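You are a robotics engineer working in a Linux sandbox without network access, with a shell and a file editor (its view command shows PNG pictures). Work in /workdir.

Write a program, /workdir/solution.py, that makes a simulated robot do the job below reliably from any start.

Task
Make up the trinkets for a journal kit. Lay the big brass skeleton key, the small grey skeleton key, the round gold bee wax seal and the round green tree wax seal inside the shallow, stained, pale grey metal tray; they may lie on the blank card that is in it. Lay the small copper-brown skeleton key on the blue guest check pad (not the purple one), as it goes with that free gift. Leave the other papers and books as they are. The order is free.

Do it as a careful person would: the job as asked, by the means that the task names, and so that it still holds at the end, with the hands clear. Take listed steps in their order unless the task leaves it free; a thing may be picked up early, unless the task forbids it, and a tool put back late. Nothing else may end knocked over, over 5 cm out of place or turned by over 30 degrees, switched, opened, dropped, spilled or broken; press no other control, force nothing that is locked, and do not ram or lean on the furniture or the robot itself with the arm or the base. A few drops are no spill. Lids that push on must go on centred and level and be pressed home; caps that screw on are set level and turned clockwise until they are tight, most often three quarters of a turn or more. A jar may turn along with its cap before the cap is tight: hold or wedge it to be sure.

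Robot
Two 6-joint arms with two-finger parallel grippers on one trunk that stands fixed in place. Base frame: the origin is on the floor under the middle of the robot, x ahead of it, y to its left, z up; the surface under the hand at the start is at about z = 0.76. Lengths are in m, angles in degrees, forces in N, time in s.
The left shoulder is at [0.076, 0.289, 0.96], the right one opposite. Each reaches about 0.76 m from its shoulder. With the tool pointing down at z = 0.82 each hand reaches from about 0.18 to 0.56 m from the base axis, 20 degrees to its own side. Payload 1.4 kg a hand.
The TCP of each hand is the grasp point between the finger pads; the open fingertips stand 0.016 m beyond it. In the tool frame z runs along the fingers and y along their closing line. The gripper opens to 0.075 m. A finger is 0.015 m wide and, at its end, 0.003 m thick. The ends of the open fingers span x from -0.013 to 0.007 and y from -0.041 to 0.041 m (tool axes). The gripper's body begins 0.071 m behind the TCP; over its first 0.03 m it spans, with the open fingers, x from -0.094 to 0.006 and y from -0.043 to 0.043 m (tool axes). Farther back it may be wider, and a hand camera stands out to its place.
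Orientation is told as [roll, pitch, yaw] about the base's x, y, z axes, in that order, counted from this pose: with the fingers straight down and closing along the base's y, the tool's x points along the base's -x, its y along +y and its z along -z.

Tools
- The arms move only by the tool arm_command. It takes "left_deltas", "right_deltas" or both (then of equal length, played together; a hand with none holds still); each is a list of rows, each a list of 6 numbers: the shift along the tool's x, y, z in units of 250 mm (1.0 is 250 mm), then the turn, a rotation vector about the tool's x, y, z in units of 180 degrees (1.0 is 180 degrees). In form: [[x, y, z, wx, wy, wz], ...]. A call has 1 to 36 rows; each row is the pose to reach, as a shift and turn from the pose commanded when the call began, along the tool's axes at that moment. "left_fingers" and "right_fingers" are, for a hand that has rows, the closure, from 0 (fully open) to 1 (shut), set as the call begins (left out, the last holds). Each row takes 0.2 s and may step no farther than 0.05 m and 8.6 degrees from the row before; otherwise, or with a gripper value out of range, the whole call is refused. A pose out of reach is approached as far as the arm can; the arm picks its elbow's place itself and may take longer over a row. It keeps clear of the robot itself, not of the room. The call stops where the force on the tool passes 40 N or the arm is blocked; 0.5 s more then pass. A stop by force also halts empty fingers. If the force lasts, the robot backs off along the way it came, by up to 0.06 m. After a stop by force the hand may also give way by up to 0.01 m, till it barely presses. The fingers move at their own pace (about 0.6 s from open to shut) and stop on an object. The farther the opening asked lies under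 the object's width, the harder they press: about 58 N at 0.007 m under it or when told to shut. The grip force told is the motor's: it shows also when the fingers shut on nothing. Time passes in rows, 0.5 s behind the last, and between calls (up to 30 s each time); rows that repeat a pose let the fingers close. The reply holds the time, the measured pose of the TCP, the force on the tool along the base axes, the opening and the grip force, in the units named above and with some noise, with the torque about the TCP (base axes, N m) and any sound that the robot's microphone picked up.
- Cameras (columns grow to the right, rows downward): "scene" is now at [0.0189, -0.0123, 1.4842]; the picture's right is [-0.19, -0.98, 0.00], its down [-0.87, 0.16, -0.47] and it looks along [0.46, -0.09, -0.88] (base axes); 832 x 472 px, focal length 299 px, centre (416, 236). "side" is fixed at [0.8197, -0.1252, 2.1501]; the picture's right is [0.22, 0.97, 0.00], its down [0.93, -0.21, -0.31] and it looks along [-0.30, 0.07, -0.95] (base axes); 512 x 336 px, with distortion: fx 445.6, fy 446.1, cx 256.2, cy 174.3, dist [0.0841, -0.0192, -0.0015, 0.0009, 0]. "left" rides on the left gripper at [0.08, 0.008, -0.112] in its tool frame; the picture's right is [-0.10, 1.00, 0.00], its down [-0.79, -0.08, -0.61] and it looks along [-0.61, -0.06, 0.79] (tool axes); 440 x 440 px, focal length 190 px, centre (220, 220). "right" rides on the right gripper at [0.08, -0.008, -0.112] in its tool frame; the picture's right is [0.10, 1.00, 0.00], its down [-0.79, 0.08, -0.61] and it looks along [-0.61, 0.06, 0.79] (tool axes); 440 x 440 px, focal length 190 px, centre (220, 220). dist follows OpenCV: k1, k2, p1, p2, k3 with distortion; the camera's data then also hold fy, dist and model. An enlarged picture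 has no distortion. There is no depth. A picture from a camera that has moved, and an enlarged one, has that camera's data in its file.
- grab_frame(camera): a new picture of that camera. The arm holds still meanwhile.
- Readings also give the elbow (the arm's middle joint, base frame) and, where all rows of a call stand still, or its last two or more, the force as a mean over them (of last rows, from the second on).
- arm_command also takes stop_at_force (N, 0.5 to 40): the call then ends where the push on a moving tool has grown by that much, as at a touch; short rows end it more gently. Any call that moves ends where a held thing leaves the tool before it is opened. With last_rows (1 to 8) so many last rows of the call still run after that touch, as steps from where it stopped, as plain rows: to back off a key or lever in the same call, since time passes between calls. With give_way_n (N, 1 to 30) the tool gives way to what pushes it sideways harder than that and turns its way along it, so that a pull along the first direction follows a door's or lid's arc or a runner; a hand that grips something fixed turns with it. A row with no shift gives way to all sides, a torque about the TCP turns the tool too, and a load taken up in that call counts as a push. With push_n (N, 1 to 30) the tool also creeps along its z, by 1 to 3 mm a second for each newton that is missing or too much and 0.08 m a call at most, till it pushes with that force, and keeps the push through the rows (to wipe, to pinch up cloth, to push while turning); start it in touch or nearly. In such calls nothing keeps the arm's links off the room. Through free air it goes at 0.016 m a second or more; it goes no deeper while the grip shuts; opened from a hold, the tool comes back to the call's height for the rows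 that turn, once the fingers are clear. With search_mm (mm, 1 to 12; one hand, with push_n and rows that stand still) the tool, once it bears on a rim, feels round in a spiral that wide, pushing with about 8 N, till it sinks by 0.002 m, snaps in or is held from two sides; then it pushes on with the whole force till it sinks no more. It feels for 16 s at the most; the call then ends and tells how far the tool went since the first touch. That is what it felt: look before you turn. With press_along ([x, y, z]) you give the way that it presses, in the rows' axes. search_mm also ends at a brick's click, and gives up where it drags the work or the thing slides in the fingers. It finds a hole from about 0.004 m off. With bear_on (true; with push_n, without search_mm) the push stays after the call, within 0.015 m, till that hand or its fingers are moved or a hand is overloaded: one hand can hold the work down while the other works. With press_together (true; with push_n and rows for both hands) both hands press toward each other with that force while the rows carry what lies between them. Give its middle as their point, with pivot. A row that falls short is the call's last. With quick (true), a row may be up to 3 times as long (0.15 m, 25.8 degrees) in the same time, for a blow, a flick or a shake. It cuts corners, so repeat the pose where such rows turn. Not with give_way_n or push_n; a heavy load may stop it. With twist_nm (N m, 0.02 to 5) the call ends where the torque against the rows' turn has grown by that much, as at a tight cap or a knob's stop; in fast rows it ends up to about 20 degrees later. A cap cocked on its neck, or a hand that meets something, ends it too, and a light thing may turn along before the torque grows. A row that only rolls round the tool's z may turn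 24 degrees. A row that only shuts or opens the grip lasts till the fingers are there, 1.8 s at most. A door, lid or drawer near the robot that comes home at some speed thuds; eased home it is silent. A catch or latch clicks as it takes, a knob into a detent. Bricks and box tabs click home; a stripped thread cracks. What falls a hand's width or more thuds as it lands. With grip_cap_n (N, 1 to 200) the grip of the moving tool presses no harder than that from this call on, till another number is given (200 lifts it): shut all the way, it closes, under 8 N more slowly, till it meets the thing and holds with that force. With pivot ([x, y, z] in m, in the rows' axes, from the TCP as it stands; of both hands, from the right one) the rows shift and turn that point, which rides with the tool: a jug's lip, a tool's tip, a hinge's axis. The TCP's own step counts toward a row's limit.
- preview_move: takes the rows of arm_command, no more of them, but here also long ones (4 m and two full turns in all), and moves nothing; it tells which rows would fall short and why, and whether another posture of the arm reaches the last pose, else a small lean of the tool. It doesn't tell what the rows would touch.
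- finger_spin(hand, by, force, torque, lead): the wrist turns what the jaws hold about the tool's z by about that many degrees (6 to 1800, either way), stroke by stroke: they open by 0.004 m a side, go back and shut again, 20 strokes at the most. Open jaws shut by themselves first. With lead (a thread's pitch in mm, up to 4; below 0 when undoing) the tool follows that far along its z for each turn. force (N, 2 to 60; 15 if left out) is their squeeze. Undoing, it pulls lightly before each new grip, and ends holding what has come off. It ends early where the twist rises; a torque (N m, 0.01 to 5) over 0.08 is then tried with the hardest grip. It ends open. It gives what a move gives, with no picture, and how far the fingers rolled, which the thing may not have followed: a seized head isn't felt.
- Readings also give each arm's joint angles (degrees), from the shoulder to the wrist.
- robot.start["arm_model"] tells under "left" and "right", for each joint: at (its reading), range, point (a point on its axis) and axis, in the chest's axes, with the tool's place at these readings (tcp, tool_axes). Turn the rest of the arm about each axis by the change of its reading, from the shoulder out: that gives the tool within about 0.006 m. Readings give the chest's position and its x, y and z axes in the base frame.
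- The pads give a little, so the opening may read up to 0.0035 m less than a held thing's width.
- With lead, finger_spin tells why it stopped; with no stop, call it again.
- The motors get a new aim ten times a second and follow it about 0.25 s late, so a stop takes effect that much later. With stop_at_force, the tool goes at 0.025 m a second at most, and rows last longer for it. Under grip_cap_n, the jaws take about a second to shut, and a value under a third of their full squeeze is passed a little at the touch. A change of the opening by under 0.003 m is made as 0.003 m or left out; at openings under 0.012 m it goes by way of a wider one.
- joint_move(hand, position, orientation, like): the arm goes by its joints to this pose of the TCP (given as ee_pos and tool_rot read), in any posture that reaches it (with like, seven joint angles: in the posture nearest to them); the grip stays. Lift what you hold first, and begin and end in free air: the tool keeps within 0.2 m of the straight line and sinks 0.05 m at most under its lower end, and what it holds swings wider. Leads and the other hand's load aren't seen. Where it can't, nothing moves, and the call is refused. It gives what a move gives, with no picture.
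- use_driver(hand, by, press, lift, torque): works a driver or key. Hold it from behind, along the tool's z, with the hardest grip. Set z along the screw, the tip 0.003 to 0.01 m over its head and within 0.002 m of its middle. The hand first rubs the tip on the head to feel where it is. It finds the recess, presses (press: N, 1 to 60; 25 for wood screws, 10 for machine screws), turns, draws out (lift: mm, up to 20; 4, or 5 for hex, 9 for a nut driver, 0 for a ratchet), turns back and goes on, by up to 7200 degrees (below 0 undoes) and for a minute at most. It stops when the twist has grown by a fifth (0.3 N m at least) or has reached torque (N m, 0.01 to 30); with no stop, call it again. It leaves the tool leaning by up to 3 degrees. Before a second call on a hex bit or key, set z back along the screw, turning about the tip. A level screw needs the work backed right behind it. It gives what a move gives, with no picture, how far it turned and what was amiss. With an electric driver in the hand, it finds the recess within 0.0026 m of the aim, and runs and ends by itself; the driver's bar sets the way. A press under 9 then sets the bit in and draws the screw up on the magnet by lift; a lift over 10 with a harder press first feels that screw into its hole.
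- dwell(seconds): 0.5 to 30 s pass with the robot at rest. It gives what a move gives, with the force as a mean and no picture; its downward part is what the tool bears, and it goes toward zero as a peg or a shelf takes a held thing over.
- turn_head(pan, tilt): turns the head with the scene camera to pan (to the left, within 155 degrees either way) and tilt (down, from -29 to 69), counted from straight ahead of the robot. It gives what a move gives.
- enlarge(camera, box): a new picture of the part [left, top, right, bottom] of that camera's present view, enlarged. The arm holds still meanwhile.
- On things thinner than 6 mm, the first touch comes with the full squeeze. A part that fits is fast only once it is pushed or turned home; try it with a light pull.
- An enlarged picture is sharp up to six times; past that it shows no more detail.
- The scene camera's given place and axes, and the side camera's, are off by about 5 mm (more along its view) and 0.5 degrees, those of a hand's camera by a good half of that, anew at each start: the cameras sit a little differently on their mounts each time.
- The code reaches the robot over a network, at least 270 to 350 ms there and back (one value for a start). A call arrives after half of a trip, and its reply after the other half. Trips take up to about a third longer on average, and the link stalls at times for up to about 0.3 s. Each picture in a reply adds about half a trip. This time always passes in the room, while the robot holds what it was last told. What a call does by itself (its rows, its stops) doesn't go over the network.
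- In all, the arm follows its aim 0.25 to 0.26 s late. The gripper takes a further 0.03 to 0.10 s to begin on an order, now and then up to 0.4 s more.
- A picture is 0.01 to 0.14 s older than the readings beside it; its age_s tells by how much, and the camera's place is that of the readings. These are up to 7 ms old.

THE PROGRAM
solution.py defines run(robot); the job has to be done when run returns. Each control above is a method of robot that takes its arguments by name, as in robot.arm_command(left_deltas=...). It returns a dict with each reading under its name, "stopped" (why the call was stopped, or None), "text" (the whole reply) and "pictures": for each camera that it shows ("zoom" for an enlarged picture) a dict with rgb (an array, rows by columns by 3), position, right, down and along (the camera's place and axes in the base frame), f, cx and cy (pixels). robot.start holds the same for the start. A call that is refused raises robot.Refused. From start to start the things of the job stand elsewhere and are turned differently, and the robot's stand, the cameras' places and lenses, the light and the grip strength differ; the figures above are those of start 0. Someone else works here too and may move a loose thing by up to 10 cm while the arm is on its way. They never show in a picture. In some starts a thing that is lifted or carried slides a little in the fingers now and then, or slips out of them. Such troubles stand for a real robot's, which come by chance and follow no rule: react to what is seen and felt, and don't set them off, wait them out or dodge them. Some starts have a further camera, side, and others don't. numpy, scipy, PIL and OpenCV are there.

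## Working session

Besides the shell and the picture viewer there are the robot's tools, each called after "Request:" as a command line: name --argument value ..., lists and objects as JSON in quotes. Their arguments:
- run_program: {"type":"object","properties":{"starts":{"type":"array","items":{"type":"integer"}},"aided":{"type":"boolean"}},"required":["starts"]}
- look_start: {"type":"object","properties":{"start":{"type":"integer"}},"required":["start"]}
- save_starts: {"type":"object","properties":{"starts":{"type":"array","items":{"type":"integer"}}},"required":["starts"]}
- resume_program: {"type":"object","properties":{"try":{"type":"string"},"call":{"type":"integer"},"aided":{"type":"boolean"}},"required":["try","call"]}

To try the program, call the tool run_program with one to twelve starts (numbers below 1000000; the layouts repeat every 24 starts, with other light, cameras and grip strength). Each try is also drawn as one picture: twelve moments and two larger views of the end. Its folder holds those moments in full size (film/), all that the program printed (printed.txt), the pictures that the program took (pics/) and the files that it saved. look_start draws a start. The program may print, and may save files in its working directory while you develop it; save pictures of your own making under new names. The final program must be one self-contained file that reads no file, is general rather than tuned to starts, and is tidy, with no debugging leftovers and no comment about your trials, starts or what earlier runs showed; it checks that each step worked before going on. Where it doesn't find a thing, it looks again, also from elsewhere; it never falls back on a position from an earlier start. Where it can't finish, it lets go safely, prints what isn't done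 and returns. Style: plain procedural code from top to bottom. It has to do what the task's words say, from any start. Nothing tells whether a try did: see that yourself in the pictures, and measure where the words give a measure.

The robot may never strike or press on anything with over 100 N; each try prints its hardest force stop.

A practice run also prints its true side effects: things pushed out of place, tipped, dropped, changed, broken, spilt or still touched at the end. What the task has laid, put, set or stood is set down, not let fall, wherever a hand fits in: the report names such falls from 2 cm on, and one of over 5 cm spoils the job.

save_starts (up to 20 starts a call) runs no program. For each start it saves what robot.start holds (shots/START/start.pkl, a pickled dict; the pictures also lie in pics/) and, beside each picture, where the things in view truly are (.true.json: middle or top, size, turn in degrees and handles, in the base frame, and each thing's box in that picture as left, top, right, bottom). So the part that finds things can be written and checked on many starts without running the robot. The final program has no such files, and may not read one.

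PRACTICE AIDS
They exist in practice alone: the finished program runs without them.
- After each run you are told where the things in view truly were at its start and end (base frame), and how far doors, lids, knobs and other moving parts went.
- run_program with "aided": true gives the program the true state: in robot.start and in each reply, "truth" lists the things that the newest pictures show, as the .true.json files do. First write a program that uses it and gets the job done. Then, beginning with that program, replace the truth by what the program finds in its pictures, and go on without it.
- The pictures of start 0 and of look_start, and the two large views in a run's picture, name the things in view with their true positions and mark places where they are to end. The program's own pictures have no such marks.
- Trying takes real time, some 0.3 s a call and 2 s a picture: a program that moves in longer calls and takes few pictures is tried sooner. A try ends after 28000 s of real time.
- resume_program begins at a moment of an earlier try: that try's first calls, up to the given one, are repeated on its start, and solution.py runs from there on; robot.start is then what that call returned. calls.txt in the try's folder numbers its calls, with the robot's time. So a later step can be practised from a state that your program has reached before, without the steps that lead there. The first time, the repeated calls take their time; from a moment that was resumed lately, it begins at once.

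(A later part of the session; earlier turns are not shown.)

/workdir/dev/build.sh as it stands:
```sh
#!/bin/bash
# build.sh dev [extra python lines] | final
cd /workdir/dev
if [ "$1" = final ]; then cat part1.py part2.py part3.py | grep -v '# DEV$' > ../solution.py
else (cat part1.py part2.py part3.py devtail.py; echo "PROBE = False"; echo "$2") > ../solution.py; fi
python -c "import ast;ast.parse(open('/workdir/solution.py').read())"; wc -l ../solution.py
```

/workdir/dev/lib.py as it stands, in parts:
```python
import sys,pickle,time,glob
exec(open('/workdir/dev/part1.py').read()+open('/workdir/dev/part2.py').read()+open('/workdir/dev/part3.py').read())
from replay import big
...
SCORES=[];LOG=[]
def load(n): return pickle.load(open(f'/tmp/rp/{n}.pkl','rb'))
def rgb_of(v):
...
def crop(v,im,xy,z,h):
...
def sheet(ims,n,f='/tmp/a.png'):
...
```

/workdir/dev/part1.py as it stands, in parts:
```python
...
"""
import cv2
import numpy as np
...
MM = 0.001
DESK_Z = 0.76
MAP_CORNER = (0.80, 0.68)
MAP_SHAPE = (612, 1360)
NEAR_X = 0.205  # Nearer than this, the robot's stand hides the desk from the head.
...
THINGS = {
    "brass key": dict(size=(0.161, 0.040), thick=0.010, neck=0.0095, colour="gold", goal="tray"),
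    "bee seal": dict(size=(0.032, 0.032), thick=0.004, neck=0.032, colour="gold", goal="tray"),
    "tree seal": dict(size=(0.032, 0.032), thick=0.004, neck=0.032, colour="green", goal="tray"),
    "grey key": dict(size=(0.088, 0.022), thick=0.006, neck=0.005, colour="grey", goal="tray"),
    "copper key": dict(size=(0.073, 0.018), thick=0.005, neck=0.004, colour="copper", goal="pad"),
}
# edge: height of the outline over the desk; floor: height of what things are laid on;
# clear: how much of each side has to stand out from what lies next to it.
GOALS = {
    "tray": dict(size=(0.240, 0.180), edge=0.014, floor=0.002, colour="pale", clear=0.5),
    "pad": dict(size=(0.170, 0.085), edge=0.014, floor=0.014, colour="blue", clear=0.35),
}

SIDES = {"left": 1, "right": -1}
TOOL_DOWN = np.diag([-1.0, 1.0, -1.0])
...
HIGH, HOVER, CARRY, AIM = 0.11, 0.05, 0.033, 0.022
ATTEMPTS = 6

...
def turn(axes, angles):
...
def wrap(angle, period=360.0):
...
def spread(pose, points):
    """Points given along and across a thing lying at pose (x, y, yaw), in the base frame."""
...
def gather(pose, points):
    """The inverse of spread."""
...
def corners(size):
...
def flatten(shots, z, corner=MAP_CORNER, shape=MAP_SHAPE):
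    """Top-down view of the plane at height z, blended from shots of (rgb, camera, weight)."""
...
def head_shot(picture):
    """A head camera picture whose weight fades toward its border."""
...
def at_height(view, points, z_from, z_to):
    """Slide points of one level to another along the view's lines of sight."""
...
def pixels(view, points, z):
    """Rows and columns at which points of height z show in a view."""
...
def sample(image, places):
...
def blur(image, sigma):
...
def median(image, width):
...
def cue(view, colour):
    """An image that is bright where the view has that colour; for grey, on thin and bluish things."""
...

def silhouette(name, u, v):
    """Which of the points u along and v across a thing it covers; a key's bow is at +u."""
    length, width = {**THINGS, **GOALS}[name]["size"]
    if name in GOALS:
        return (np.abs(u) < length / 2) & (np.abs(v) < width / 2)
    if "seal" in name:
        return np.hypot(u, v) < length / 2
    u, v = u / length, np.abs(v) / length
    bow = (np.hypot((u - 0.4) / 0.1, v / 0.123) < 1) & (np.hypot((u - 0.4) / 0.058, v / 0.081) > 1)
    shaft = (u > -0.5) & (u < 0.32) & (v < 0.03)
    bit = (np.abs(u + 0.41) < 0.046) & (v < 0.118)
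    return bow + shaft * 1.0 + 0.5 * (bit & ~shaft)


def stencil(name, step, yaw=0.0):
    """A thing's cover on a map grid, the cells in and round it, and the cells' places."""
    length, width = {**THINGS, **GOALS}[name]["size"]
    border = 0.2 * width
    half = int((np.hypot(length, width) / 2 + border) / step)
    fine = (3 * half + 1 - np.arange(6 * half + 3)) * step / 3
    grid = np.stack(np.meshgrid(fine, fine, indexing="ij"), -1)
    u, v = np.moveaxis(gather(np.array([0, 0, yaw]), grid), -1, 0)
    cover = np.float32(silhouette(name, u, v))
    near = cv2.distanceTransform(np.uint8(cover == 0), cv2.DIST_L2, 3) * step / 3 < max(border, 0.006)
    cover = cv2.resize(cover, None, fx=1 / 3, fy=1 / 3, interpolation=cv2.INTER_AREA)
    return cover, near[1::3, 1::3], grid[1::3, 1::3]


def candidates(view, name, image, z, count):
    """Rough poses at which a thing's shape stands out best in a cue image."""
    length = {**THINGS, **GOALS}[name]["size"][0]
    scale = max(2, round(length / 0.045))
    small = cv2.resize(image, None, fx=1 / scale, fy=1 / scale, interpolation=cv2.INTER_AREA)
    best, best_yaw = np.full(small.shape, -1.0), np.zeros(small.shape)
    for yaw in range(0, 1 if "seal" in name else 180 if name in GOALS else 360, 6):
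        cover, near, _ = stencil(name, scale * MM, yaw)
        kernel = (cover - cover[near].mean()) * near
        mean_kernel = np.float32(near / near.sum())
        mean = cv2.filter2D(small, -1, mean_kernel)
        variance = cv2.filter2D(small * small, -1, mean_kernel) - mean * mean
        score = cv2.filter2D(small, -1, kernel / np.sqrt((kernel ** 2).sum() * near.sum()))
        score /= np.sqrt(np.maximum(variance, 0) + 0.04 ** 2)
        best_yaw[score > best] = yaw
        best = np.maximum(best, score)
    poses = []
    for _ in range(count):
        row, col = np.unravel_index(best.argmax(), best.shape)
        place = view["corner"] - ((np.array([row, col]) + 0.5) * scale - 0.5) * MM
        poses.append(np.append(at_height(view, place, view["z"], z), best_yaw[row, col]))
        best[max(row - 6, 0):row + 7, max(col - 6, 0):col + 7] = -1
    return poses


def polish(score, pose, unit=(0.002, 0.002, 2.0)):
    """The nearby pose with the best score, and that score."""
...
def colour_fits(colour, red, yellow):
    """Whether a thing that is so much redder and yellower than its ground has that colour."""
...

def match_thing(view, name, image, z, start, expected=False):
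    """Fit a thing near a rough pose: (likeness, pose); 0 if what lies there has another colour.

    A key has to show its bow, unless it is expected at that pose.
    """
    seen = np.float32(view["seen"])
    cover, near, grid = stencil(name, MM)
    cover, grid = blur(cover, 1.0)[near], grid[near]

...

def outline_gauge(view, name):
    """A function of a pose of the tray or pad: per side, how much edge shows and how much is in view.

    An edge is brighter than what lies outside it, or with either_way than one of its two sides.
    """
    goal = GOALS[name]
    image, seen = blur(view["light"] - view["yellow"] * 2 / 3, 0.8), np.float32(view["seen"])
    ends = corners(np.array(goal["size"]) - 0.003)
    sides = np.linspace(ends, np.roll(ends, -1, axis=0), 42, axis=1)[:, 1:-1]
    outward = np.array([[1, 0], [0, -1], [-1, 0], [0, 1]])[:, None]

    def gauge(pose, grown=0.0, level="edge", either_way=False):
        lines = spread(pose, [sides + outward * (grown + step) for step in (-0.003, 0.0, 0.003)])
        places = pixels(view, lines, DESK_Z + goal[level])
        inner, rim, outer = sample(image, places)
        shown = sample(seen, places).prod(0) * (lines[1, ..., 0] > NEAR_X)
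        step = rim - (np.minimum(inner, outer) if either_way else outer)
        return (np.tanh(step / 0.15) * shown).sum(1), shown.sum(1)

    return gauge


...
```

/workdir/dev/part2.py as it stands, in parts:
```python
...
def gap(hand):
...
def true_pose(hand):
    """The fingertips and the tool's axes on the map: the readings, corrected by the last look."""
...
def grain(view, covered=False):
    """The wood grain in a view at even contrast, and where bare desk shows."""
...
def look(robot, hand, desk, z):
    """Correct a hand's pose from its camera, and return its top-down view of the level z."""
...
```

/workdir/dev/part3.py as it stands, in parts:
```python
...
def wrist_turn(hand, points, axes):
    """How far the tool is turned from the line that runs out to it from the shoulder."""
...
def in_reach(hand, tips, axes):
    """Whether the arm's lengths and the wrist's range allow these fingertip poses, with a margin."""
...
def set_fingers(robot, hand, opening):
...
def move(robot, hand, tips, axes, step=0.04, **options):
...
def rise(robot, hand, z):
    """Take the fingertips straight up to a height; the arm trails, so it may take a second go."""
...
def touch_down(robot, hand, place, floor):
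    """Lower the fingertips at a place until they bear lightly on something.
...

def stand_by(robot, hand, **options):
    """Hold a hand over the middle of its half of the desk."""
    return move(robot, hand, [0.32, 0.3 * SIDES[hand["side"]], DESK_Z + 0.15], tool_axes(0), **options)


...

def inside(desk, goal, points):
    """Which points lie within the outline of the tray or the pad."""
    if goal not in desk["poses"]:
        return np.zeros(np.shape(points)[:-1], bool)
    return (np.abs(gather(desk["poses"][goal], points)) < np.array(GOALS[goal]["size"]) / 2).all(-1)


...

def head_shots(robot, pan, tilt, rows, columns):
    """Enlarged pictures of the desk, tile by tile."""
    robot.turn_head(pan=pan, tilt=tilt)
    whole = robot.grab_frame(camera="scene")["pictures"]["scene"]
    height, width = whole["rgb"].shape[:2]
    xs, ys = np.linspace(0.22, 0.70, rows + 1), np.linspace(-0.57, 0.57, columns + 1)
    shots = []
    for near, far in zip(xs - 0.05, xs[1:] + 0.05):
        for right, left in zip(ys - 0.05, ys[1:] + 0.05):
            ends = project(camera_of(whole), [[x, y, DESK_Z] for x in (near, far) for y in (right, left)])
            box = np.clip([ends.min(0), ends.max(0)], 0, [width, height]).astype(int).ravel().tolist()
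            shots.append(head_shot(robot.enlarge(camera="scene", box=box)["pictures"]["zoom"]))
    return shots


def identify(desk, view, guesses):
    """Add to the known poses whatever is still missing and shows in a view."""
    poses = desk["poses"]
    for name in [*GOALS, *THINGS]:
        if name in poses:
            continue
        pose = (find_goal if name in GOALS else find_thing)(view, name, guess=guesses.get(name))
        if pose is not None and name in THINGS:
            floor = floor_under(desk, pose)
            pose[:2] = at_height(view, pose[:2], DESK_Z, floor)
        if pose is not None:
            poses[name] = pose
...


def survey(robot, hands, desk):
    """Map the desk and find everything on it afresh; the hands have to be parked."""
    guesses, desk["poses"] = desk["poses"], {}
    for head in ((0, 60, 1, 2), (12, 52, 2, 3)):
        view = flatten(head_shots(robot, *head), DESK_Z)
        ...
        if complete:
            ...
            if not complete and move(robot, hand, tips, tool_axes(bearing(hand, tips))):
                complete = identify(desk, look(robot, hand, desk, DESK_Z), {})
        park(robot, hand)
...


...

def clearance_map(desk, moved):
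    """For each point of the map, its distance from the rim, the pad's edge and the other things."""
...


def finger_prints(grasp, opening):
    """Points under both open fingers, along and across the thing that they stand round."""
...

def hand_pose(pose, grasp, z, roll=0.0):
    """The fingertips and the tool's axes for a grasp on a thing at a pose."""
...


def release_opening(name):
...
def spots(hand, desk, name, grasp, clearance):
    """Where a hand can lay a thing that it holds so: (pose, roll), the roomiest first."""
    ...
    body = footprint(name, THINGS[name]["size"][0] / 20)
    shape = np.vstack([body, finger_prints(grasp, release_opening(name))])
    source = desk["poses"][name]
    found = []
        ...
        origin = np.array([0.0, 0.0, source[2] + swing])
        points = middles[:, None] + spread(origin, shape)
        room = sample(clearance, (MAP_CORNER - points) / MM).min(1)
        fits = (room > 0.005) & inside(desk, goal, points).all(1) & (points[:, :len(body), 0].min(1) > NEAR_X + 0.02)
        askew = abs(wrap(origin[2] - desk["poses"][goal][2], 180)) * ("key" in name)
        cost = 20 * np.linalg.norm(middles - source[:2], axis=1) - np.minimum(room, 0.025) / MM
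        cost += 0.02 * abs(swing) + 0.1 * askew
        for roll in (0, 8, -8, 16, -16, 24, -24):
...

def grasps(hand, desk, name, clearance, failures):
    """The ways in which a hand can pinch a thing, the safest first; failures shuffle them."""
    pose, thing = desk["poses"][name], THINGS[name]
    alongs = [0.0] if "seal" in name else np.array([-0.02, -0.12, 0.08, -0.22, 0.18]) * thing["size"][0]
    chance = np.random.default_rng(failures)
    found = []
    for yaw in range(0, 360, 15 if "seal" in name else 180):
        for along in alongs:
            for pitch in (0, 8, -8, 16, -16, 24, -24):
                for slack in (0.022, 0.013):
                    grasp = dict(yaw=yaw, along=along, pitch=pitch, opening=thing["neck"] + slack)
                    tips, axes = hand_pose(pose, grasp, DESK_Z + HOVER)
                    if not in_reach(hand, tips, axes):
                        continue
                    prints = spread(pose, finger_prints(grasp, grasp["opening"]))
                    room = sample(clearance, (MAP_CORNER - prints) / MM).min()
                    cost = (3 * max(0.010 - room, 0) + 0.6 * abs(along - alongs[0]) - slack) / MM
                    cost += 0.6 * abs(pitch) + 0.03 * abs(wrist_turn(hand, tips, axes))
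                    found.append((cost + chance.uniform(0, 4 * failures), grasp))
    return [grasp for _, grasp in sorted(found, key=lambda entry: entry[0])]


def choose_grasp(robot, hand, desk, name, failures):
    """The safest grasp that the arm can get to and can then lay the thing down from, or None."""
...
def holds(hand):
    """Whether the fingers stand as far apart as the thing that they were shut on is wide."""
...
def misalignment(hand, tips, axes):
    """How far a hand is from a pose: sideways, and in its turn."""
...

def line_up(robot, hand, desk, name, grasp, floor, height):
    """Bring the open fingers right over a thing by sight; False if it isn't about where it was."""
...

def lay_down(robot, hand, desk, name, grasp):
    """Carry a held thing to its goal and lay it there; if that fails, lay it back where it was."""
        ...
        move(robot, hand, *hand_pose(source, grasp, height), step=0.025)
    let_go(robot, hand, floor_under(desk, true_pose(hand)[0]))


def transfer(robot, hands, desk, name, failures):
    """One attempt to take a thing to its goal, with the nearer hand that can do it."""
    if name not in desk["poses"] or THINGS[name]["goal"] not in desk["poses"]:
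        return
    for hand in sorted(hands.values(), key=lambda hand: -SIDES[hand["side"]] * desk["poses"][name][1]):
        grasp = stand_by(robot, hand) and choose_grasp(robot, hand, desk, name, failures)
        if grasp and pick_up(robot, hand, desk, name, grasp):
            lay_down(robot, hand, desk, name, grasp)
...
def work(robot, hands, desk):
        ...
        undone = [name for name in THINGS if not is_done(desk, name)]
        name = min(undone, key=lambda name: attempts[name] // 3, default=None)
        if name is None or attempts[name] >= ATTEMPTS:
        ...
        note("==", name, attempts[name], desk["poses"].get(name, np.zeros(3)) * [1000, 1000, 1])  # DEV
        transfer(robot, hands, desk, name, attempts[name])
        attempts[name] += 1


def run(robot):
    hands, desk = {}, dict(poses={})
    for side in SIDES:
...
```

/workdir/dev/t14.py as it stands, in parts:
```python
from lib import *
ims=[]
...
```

View /tmp/a.png

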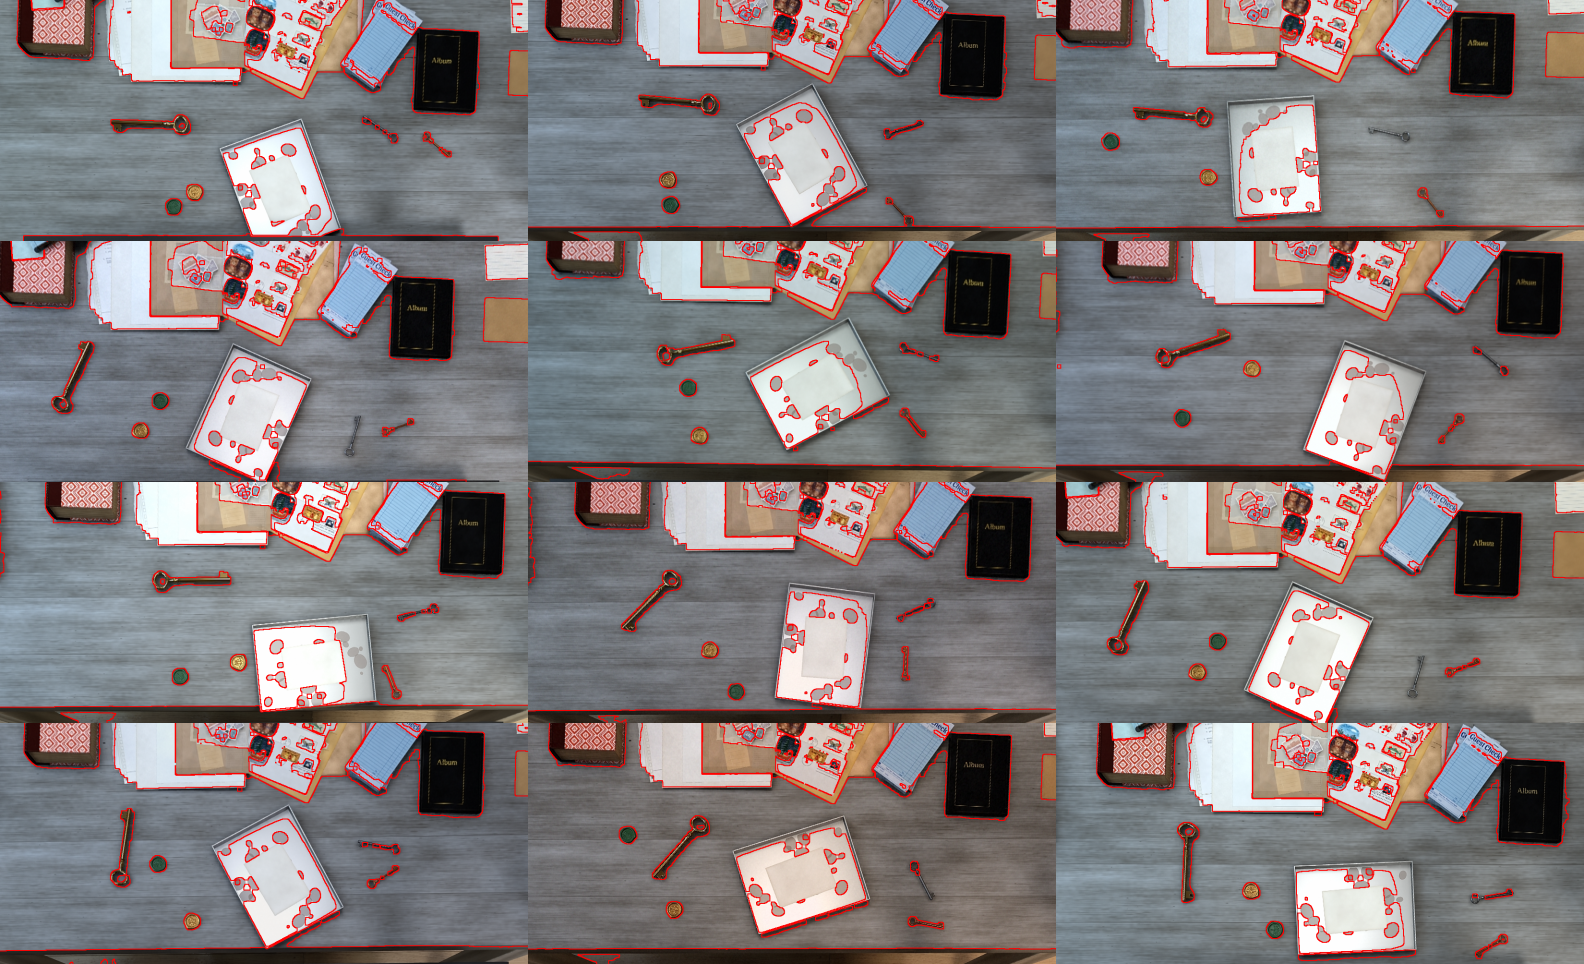

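```bash
cd /workdir/dev; mkdir -p bak; cp part?.py bak/; python - <<'E'
def sub(s,a,b,n=1):
    assert s.count(a)>=1,a
    return s.replace(a,b)
s=open('part1.py').read()
s=sub(s,'''SIDES = {''','''CARD_SIZE = (0.127, 0.089)  # It lies in the middle of the tray.

SIDES = {''')
s=sub(s,'''def silhouette(name, u, v):
    """Which of the points u along and v across a thing it covers; a key's bow is at +u."""
    length, width = {**THINGS, **GOALS}[name]["size"]
    if name in GOALS:
        return (np.abs(u) < length / 2) & (np.abs(v) < width / 2)
    if "seal" in name:
        return np.hypot(u, v) < length / 2
    u, v = u / length, np.abs(v) / length
    bow = (np.hypot((u - 0.4) / 0.1, v / 0.123) < 1) & (np.hypot((u - 0.4) / 0.058, v / 0.081) > 1)
    shaft = (u > -0.5) & (u < 0.32) & (v < 0.03)
''','''def silhouette(name, u, v, tilted):
    """Which of the points u along and v across a thing it covers; a key's bow is at +u."""
    length, width = {**THINGS, **GOALS}[name]["size"]
    if name in GOALS:
        return (np.abs(u) < length / 2) & (np.abs(v) < width / 2)
    if "seal" in name:
        return np.hypot(u, v / (0.65 if tilted else 1)) < length / 2
    u, v = u / length, np.abs(v) / length
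    shaft = (u > -0.5) & (u < 0.32) & (v < 0.03)
    if tilted:
        return shaft | (np.hypot((u - BOW) / 0.1, v / 0.05) < 1)
    bow = (np.hypot((u - BOW) / 0.1, v / 0.123) < 1) & (np.hypot((u - BOW) / 0.058, v / 0.081) > 1)
''')
s=sub(s,'''# edge: height''','''BOW = 0.4  # From a key's middle to the middle of its bow, in key lengths.
# edge: height''')
s=sub(s,'def stencil(name, step, yaw=0.0):','def stencil(name, step, yaw=0.0, tilted=False):')
s=sub(s,'silhouette(name, u, v))','silhouette(name, u, v, tilted))')
s=sub(s,'def candidates(view, name, image, z, count):','def candidates(view, name, image, z, count, tilted=False):')
s=sub(s,'''    for yaw in range(0, 1 if "seal" in name else 180 if name in GOALS else 360, 6):
        cover, near, _ = stencil(name, scale * MM, yaw)''','''    for yaw in range(0, 360 if "key" in name else 180 if name in GOALS or tilted else 1, 6):
        cover, near, _ = stencil(name, scale * MM, yaw, tilted)''')
a=s.index('def match_thing');b=s.index('def outline_gauge')
s=s[:a]+'''def match_thing(view, name, image, z, start, expected=False, tilted=False):
    """Fit a thing near a rough pose: (likeness, pose); 0 if what lies there has another colour.

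    A flat key has to show its bow, unless it is expected at that pose. One that stands on
    edge has to end where a key would, as the edge of something else doesn't.
    """
    seen, length = np.float32(view["seen"]), THINGS[name]["size"][0]
    cover, near, grid = stencil(name, MM, tilted=tilted)
    cover, grid = blur(cover, 1.0)[near], grid[near]

    def likeness(pose, part=slice(None), hidden=0.0):
        places = pixels(view, spread(pose, grid[part]), z)
        weight = sample(seen, places)
        if weight @ cover[part] < 0.5 * cover[part].sum():
            return hidden
        spreads = np.cov(sample(image, places), cover[part], aweights=weight)
        return spreads[0, 1] / np.sqrt((spreads[0, 0] + 0.02 ** 2) * spreads[1, 1])

    pose, score = polish(likeness, start)
    if "key" in name and tilted:
        beyond = spread(pose, [[length, 0.0], [-length, 0.0]])
        score -= max(0.0, *(likeness(np.append(place, pose[2])) - 0.2 for place in beyond))
    elif "key" in name:
        score = min(score, likeness(pose, grid[:, 0] > 0.3 * length, hidden=0.7 if expected else 0.0))
    places = pixels(view, spread(pose, grid), z)
    shown = sample(seen, places) > 0.99
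    inner, outer = places[shown & (cover > 0.6)], places[shown & (cover < 0.05)]
    if not (len(inner) and len(outer)):
        return 0.0, pose
    tint = [np.median(sample(view[c], inner)) - np.median(sample(view[c], outer)) for c in ("red", "yellow")]
    return score * colour_fits(THINGS[name]["colour"], *tint), pose * [1, 1, "key" in name]


def find_thing(view, name, floor=DESK_Z, guess=None):
    """A thing's pose (x, y, yaw) in a view, or None.

    At a guess, less likeness will do, and near it the thing may also lean or stand on edge.
    """
    z = floor + THINGS[name]["thick"] / 2
    image = cue(view, THINGS[name]["colour"])
    least, enough, sure = (0.75, 0.85, 0.92) if "seal" in name else (0.52, 0.6, 0.78)
    score, pose = (0.0, None) if guess is None else match_thing(view, name, image, z, guess, expected=True)
    if score < sure:
        matches = [match_thing(view, name, image, z, start) for start in candidates(view, name, image, z, 8)]
        score, pose = max([(score, pose)] + [m for m in matches if m[0] > enough], key=lambda m: m[0])
    if score < enough and guess is not None:
        for start in [guess] + candidates(view, name, image, z, 30, tilted=True):
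            if score < sure and np.linalg.norm((start - guess)[:2]) < 0.1:
                match = match_thing(view, name, image, z, start, tilted=True)
                if match[0] > max(score, enough): note("  tilted", name, round(match[0], 2), round(score, 2))  # DEV
                score, pose = match if match[0] > max(score, enough) else (score, pose)
    SCORES.append((len(LOG), name, round(float(score), 2)))  # DEV
    return pose if score > least else None


def not_desk(view):
    """Where a map shows something that is coloured otherwise than the desk's front part."""
    front = slice(int((MAP_CORNER[0] - 0.5) / MM), int((MAP_CORNER[0] - NEAR_X) / MM))
    return np.any([np.abs(blur(view[channel], 1.5) - np.median(view[channel][front])) > most
                   for channel, most in (("light", 0.45), ("red", 0.08), ("yellow", 0.13))], axis=0)


'''+s[b:]
open('part1.py','w').write(s)

s=open('part3.py').read()
s=sub(s,'''def stand_by(''','''def ease_off(robot, hand):
    """Lift the fingertips just clear of what they bear on, so that they don't scrape as they open."""
    tips, axes = true_pose(hand)
    clear = tips[2] + 0.0012 + 0.007 * abs(axes[2, 1])
    for step in (0.006, 0.003, 0.003, 0.003, 0.003, 0.003, 0.003):
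        tips, axes = true_pose(hand)
        if tips[2] > clear:
            break
        move(robot, hand, tips + [0, 0, step], axes, step=0.007)
        note("  ease", round((true_pose(hand)[0][2] - clear) * 1000, 1), (true_pose(hand)[0] - tips)[:2] * 1000)  # DEV


def stand_by(''')
a=s.index('def inside(desk');b=s.index('def head_shots')
s=s[:a]+'''def map_points():
    return MAP_CORNER - np.moveaxis(np.indices(MAP_SHAPE), 0, -1) * MM


def inside(desk, goal, points, margin=0.0):
    """Which points lie within the outline of the tray or the pad, by that margin."""
    if goal not in desk["poses"]:
        return np.zeros(np.shape(points)[:-1], bool)
    return (np.abs(gather(desk["poses"][goal], points)) < np.array(GOALS[goal]["size"]) / 2 - margin).all(-1)


def footprint(name, step=0.003):
    """Points that cover a thing, along and across it."""
    cover, _, grid = stencil(name, step)
    return grid[cover > 0.2]


def floor_under(desk, pose):
    return DESK_Z + max(GOALS[goal]["floor"] * inside(desk, goal, pose[:2]) for goal in GOALS)


def underside(desk, name, pose):
    """How high a thing's middle rests: on the floor there, or propped up by a rim or an edge."""
    for goal in GOALS:
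        within = inside(desk, goal, spread(pose, footprint(name)))
        if within.any() and not within.all():
            return DESK_Z + GOALS[goal]["edge"] / 2
    return floor_under(desk, pose)


def is_done(desk, name):
    if name not in desk["poses"]:
        return False
    return inside(desk, THINGS[name]["goal"], spread(desk["poses"][name], footprint(name)), 0.003).all()


'''+s[b:]
s=sub(s,'''            floor = floor_under(desk, pose)
            pose[:2] = at_height(view, pose[:2], DESK_Z, floor)
''','''            pose[:2] = at_height(view, pose[:2], DESK_Z, underside(desk, name, pose))
''')
s=sub(s,'def identify(desk, view, guesses):','def identify(desk, view):')
s=sub(s,'guess=guesses.get(name))','guess=desk["last"].get(name))')
s=sub(s,'''    guesses, desk["poses"] = desk["poses"], {}
''','''    desk["last"].update(desk["poses"])
    desk["poses"] = {}
''')
s=sub(s,'''identify(desk, view, guesses)
        points = MAP_CORNER - np.moveaxis(np.indices(MAP_SHAPE), 0, -1) * MM
        desk["grain"], desk["bare"] = grain(view, inside(desk, "tray", points) | inside(desk, "pad", points))
''','''identify(desk, view)
        covered = np.any([inside(desk, goal, map_points()) for goal in GOALS], axis=0)
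        desk["grain"], desk["bare"] = grain(view, covered)
        desk["clutter"] = not_desk(view)
''')
s=sub(s,'identify(desk, look(robot, hand, desk, DESK_Z), {})','identify(desk, look(robot, hand, desk, DESK_Z))')
s=sub(s,'dict(poses={})','dict(poses={}, last={})')

a=s.index('def clearance_map');b=s.index('def hand_pose')
s=s[:a]+'''def distances(points):
    """For each point of the map, its distance from the nearest of these points."""
    free = np.ones(MAP_SHAPE, np.uint8)
    free[tuple(np.int32(np.clip((MAP_CORNER - points) / MM + 0.5, 0, np.array(MAP_SHAPE) - 1)).T)] = 0
    return cv2.distanceTransform(free, cv2.DIST_L2, 5) * MM


def clearance_map(desk, moved):
    """For each point of the map, its distance from the edges of all but the thing to be moved."""
    shapes = {}
    for name, pose in desk["poses"].items():
        ends = corners({**THINGS, **GOALS}[name]["size"])
        outline = np.linspace(ends, np.roll(ends, 1, axis=0), 240).reshape(-1, 2)
        shapes[name] = spread(pose, outline if name in GOALS else footprint(name, 0.002))
    known = distances(np.vstack([shapes[name] for name in shapes if name in THINGS])) < 0.007
    beside = distance_transform_edt(known, return_distances=False, return_indices=True)
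    clutter = cv2.morphologyEx(np.uint8(desk["clutter"][tuple(beside)]), cv2.MORPH_OPEN, np.ones((9, 9), np.uint8))
    edges, points = clutter > cv2.erode(clutter, None), map_points()
    edges &= ~inside(desk, "tray", points, -0.012) & ~inside(desk, "pad", points)
    return distances(np.vstack([points[edges]] + [shapes[name] for name in shapes if name != moved]))


def room_for(clearance, points):
    """The least clearance among some points."""
    return sample(clearance, (MAP_CORNER - points) / MM).min(-1)


def card_cost(desk, points):
    """Grows as some points come near the edge of the card, which a fingertip would catch on."""
    if "tray" not in desk["poses"]:
        return 0.0
    beyond = np.abs(gather(desk["poses"]["tray"], points)) - np.array(CARD_SIZE) / 2
    return 2 * np.maximum(0.009 - np.abs(beyond.max(-1)).min(-1), 0) / MM


def finger_sweep(grasp, narrow, wide):
    """Points that the fingers pass over between two openings, along and across the thing."""
    ys = np.arange(wide / 2 + 0.005, narrow / 2 - MM, -0.0025)
    points = [[x, way * y] for x in (-0.006, 0.0, 0.006, 0.011, 0.016) for y in ys for way in (1, -1)]
    return spread(np.array([grasp["along"], 0.0, grasp["yaw"]]), points)


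'''+s[b:]
s=sub(s,'''    shape = np.vstack([body, finger_prints(grasp, release_opening(name))])
''','''    sweep = finger_sweep(grasp, THINGS[name]["neck"], release_opening(name))
''')
s=sub(s,'''        points = middles[:, None] + spread(origin, shape)
        room = sample(clearance, (MAP_CORNER - points) / MM).min(1)
        fits = (room > 0.005) & inside(desk, goal, points).all(1) & (points[:, :len(body), 0].min(1) > NEAR_X + 0.02)
''','''        covered, swept = (middles[:, None] + spread(origin, points) for points in (body, sweep))
        room = np.minimum(room_for(clearance, covered), room_for(clearance, swept))
        fits = (room > 0.006) & inside(desk, goal, covered).all(1) & (covered[..., 0].min(1) > NEAR_X + 0.02)
''')
s=sub(s,'cost += 0.02 * abs(swing) + 0.1 * askew','cost += 0.02 * abs(swing) + 0.1 * askew + card_cost(desk, swept)')
a=s.index('    alongs = [0.0]');b=s.index('def choose_grasp')
s=s[:a]+'''    alongs = [0.0] if "seal" in name else np.array([-0.02, -0.12, 0.08, -0.22, 0.18]) * thing["size"][0]
    chance = np.random.default_rng(failures)
    found = []
    for yaw, along, pitch, slack in product(range(0, 360, 15 if "seal" in name else 180), alongs,
                                            (0, 8, -8, 16, -16, 24, -24), (0.022, 0.013)):
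        grasp = dict(yaw=yaw, along=along, pitch=pitch, opening=thing["neck"] + slack)
        tips, axes = hand_pose(pose, grasp, DESK_Z + HOVER)
        if in_reach(hand, tips, axes):
            swept = spread(pose, finger_sweep(grasp, 0.0, grasp["opening"]))
            grasp["room"] = room_for(clearance, swept)
            cost = (3 * max(0.012 - grasp["room"], 0) + 0.6 * abs(along - alongs[0]) - slack) / MM
            cost += 0.6 * abs(pitch) + 0.03 * abs(wrist_turn(hand, tips, axes)) + card_cost(desk, swept)
            cost += 30 * (grasp["room"] < FINGER_ROOM) + chance.uniform(0, 4 * failures)
            found.append((cost, grasp))
    return [grasp for _, grasp in sorted(found, key=lambda entry: entry[0])]


'''+s[b:]
a=s.index('def line_up');b=s.index('def lay_down')
s=s[:a]+'''def line_up(robot, hand, desk, name, grasp):
    """Bring the open fingers right over a thing by sight; False if it isn't about where it was."""
    pose = desk["poses"][name]
    floor, level = floor_under(desk, pose), underside(desk, name, pose)
    if not move(robot, hand, *hand_pose(pose, grasp, DESK_Z + HOVER + 0.025)):
        return False
    heights = [HOVER] + [AIM] * 5
    for count, height in enumerate(heights, 1):
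        if not move(robot, hand, *hand_pose(pose, grasp, level + height), opening=grasp["opening"]):
            return False
        found = find_thing(look(robot, hand, desk, level + THINGS[name]["thick"] / 2), name, level, pose)
        if found is None:
            note("  not seen")  # DEV
            return False
        desk["poses"][name] = found
        if np.linalg.norm((found - pose)[:2]) > 0.02 or abs(wrap(found[2] - pose[2])) > 10:
            note("  moved", (found - pose) * [1000, 1000, 1])  # DEV
            return False
        pose = found
        shift, angle = misalignment(hand, *hand_pose(pose, grasp, level))
        note("  off", round(shift * 1000, 1), round(angle, 1), "h", round((true_pose(hand)[0][2] - floor) * 1000, 1))  # DEV
        if height == AIM and (shift < 0.003 and angle < 1.5 or count == len(heights) and shift < 0.006):
            return True
    return False


def draw_clear(robot, hand, desk, name, grasp):
    """Draw a hemmed-in thing into the open with the shut fingertips: a key by its bow."""
    grasp = dict(grasp, along=BOW * THINGS[name]["size"][0] * ("key" in name), pitch=0)
    clearance = np.minimum(clearance_map(desk, name), 0.02)
    if not line_up(robot, hand, desk, name, grasp):
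        return
    pose = desk["poses"][name]
    body = footprint(name)
    front = spread(pose, body[body[:, 0] >= 0] if "key" in name else body)
    ways = [turn("z", angle)[:2, 0] for angle in range(0, 360, 15)]
    way = max(ways, key=lambda way: sum(room_for(clearance, front + way * far) for far in np.arange(1, 7) * 0.005))
    floor = floor_under(desk, pose)
    set_fingers(robot, hand, 0.0)
    touch_down(robot, hand, hand_pose(pose, grasp, floor)[0][:2] + 0.006 * way * ("seal" in name), floor)
    tips, axes = true_pose(hand)
    note("  DRAW", way, "h", round((tips[2] - floor) * 1000, 1))  # DEV
    if tips[2] < floor + 0.011:
        move(robot, hand, [*tips[:2] + 0.035 * way, floor], axes, step=0.005)
        note("  drawn", (true_pose(hand)[0] - tips) * 1000)  # DEV


def pick_up(robot, hand, desk, name, grasp):
    """Pinch a thing off what it lies on and lift it; whether the hand then holds it."""
    if not line_up(robot, hand, desk, name, grasp):
        return False
    pose = desk["poses"][name]
    floor = floor_under(desk, pose)
    touch_down(robot, hand, hand_pose(pose, grasp, floor)[0][:2], floor)
    hand["load"] = name
    set_fingers(robot, hand, 0.0)
    note("  shut", gap(hand), hand["reply"][hand["side"] + "_finger_force"])  # DEV
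    if holds(hand) and rise(robot, hand, max(floor + AIM, DESK_Z + CARRY)) and holds(hand):
        note("  lifted", gap(hand), true_pose(hand)[0] * 1000)  # DEV
        return True
    let_go(robot, hand, floor)
    return False


def let_go(robot, hand, floor, place=None):
    """Set what a hand holds down, right below it unless a place is given, and open the fingers."""
    if holds(hand):
        touch_down(robot, hand, true_pose(hand)[0][:2] if place is None else place, floor)
        ease_off(robot, hand)
    set_fingers(robot, hand, max(release_opening(hand["load"]), gap(hand) + 0.013))
    hand["load"] = None


'''+s[b:]
s=sub(s,'''    let_go(robot, hand, floor_under(desk, true_pose(hand)[0]))


def transfer''','''    if not holds(hand):
        desk["poses"][name] = np.append(true_pose(hand)[0][:2], source[2])
    let_go(robot, hand, floor_under(desk, true_pose(hand)[0]))


def transfer''')
s=sub(s,'''    if name not in desk["poses"] or THINGS[name]["goal"] not in desk["poses"]:
        return
    for hand in sorted''','''    for hand in sorted''')
s=sub(s,'''        if grasp and pick_up(''','''        if grasp and grasp["room"] < FINGER_ROOM:
            draw_clear(robot, hand, desk, name, grasp)
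        elif grasp and pick_up(''')
s=sub(s,'''        transfer(robot, hands, desk, name, attempts[name])
        attempts[name] += 1
''','''        if name in desk["poses"] and THINGS[name]["goal"] in desk["poses"]:
            transfer(robot, hands, desk, name, attempts[name])
            attempts[name] += 1
        else:
            attempts[name] += ATTEMPTS // 2
''')
s=sub(s,'attempts[name] // 3','attempts[name] // (ATTEMPTS // 2)')
open('part3.py','w').write(s)
s=open('part1.py').read()
s=sub(s,'import cv2','from itertools import product\n\nimport cv2')
s=sub(s,'ATTEMPTS = 6','FINGER_ROOM = 0.004  # What the fingers keep from other things as they come down and close.\nATTEMPTS = 8')
open('part1.py','w').write(s)
E
sed -i 's/lib import \*/lib import */' t14.py; cat > t16.py <<'E'
# offline: find + plan on the awkward cases
from lib import *
def head(run,i):
    L=pickle.load(open(f'/workdir/runs/{run}/log.pkl','rb'))
    while L[i][0]!='enlarge': i-=1
    sh=[]
    while L[i][0]=='enlarge': sh.append(head_shot(L[i][2]['pictures']['zoom']));i-=1
    return flatten(sh,DESK_Z),L[0][2]
ims=[]
def note(*a): print('   ',*a)
for run,i,name,c in [('009_start1',397,'copper key',(.456,-.3)),('009_start3',326,'copper key',(.456,-.204)),('009_start5',261,'copper key',(.538,-.247)),('009_start5',34,'brass key',(.43,.09)),('009_start5',154,'tree seal',(.394,.11)),
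          ('009_start1',103,'bee seal',(.29,.075)),('009_start1',84,'bee seal',(.29,.075)),('009_start3',186,'tree seal',(.40,.19)),('009_start5',110,'bee seal',(.354,.06)),('009_start2',171,'tree seal',(.31,.07))]:
    v,st=head(run,i);t=time.time()
    desk=dict(poses={},last={name:np.array([c[0]+.03,c[1]+.02,40.])});identify(desk,v);desk['clutter']=not_desk(v)
    im=rgb_of(v).copy()
    if name in desk['poses']:
        p=desk['poses'][name];side='left' if p[1]>0 else 'right'
        hand=dict(side=side,shoulder=np.add(st["chest position"],[*st["arm_model"][side]["point"][0][:2],0]))
        cl=clearance_map(desk,name);g=grasps(hand,desk,name,cl,1)[0];im[cl<0.0005]=(0,0,255)
        for q in (MAP_CORNER-spread(p,finger_sweep(g,0,g['opening'])))/MM: im[int(q[0]+.5),int(q[1]+.5)]=(0,255,255)
        print(run,name,p*[1000,1000,1],{k:round(float(x),4) for k,x in g.items()},len(spots(hand,desk,name,g,cl)),round(time.time()-t,1))
    else: print(run,name,'missing')
    ims.append(cv2.resize(crop(v,im,np.array(c),DESK_Z,75),(300,300),interpolation=cv2.INTER_NEAREST))
sheet(ims,5)
E
python t16.py
```

```text
009_start1 copper key [ 456.16 -300.41   20.85] {'yaw': 0.0, 'along': -0.0015, 'pitch': 0.0, 'opening': 0.026, 'room': 0.0002} 43 9.9
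009_start3 copper key [ 453.44 -206.02  169.99] {'yaw': 180.0, 'along': -0.0015, 'pitch': 0.0, 'opening': 0.026, 'room': 0.0534} 27 11.0
009_start5 copper key [ 538.51 -246.9   317.92] {'yaw': 0.0, 'along': -0.0015, 'pitch': -8.0, 'opening': 0.026, 'room': 0.0} 29 9.1
009_start5 brass key [427.95  88.16 112.48] {'yaw': 180.0, 'along': -0.0032, 'pitch': 0.0, 'opening': 0.0315, 'room': 0.0} 135 8.3
009_start5 tree seal [394.54 109.91   0.  ] {'yaw': 345.0, 'along': 0.0, 'pitch': 0.0, 'opening': 0.054, 'room': 0.0} 151 9.8
009_start1 bee seal missing
009_start1 bee seal [288.36  74.37   0.  ] {'yaw': 345.0, 'along': 0.0, 'pitch': 0.0, 'opening': 0.054, 'room': 0.0001} 167 10.5
009_start3 tree seal [400.4  188.49   0.  ] {'yaw': 90.0, 'along': 0.0, 'pitch': 0.0, 'opening': 0.054, 'room': 0.0061} 173 13.2
009_start5 bee seal [352.22  61.2   -0.  ] {'yaw': 345.0, 'along': 0.0, 'pitch': 0.0, 'opening': 0.054, 'room': 0.0004} 161 12.6
009_start2 tree seal missing
```

View /tmp/a.png

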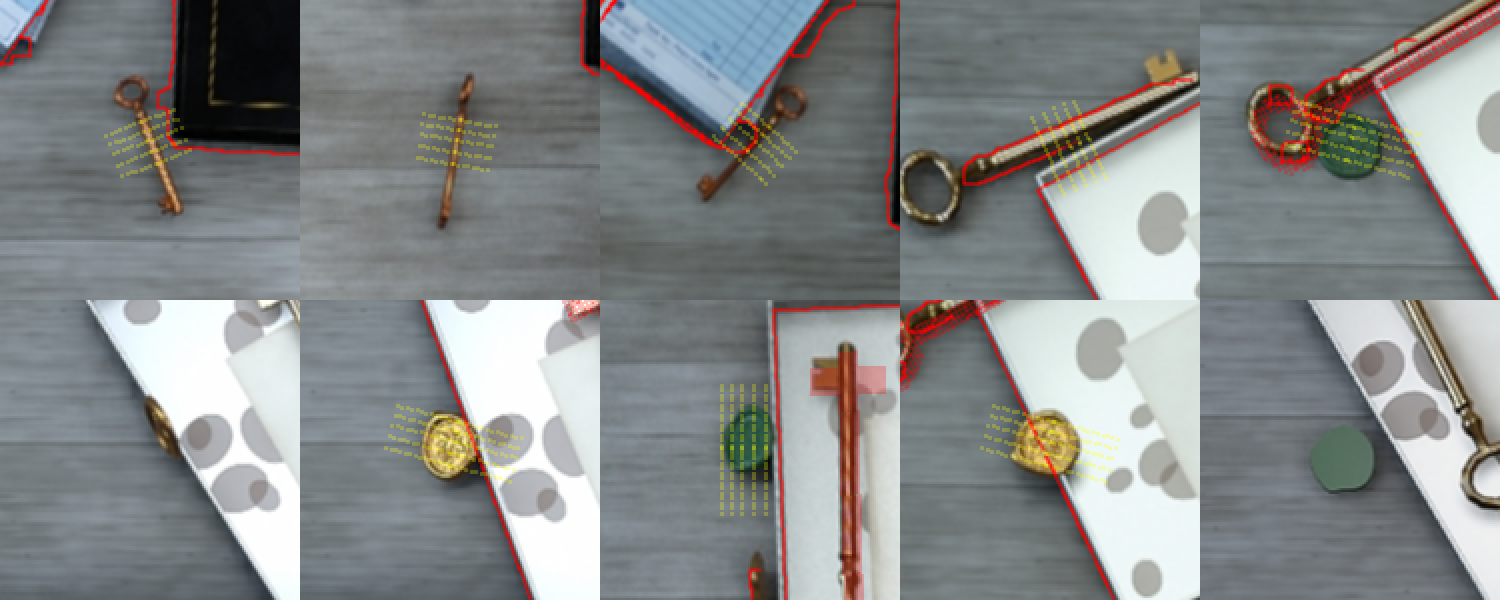

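```bash
cd /workdir/dev; python - <<'E'
s=open('part3.py').read()
a=s.index('    known = distances(');b=s.index('def room_for')
s=s[:a]+'''    points = map_points()
    known = distances(np.vstack([shapes[name] for name in shapes if name in THINGS])) < 0.007
    beside = distance_transform_edt(known, return_distances=False, return_indices=True)
    clutter = np.uint8(desk["clutter"] & ~inside(desk, "tray", points, -0.012) | inside(desk, "pad", points))
    clutter = cv2.morphologyEx(clutter[tuple(beside)], cv2.MORPH_OPEN, np.ones((9, 9), np.uint8))
    edges = points[clutter > cv2.erode(clutter, None)]
    return distances(np.vstack([edges] + [shapes[name] for name in shapes if name != moved]))


'''+s[b:]
open('part3.py','w').write(s)
E
cat > t17.py <<'E'
from lib import *
exec(open('t16.py').read().split('ims=[]')[0])
v,_=head('009_start2',171);im=cue(v,'green')
p=pixels(v,np.array([.307,.07]),.762).astype(int)
for c in('red','yellow'): print(c,np.median(v[c][p[0]-5:p[0]+5,p[1]-5:p[1]+5])-np.median(v[c][p[0]-5:p[0]+5,p[1]-40:p[1]-25]))
print(match_thing(v,'tree seal',im,.762,np.array([.307,.07,0])))
E
python t17.py
cat > digest.sh <<'E'
#!/bin/bash
for d in "$@"; do echo "--- $d"; grep -E "==|DROP|shut|STOP|not |moved|grasp|SHIFT|missing \['|DRAW|drawn|tilted|Error|FAILED" $d/notes.txt | sed -e "s/'//g" -e 's/STOPPED.*held thing left.*/SLIP/' -e 's/STOPPED.*as was asked.*/fs/' -e 's/{yaw: \([^,]*\), along: \([^,]*\), pitch: \([^,]*\), opening: \([^,]*\), room: \([^}]*\)}/\1,\2,\3 r\5/' -e 's/\(shut [0-9.]*\) .*/\1/' -e 's/TEST DROP.*back/DROP/' -e 's/done \[[^]]*\]//' -e 's/survey missing/miss/' -e 's/look FAILED/lf/' | cut -c1-100 | awk '{if($2=="==")printf "\n"; else $1=""; printf "%s|",$0}' | sed -e 's/  */ /g' -e 's/\.0\([, ]\)/\1/g'; echo; done
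E
chmod +x digest.sh; ./build.sh dev "$(cat drophook.py)"
```

```text
red -0.19031668
yellow 0.080878496
(np.float64(0.0), array([0.3 , 0.07, 0.  ]))
1067 ../solution.py
```

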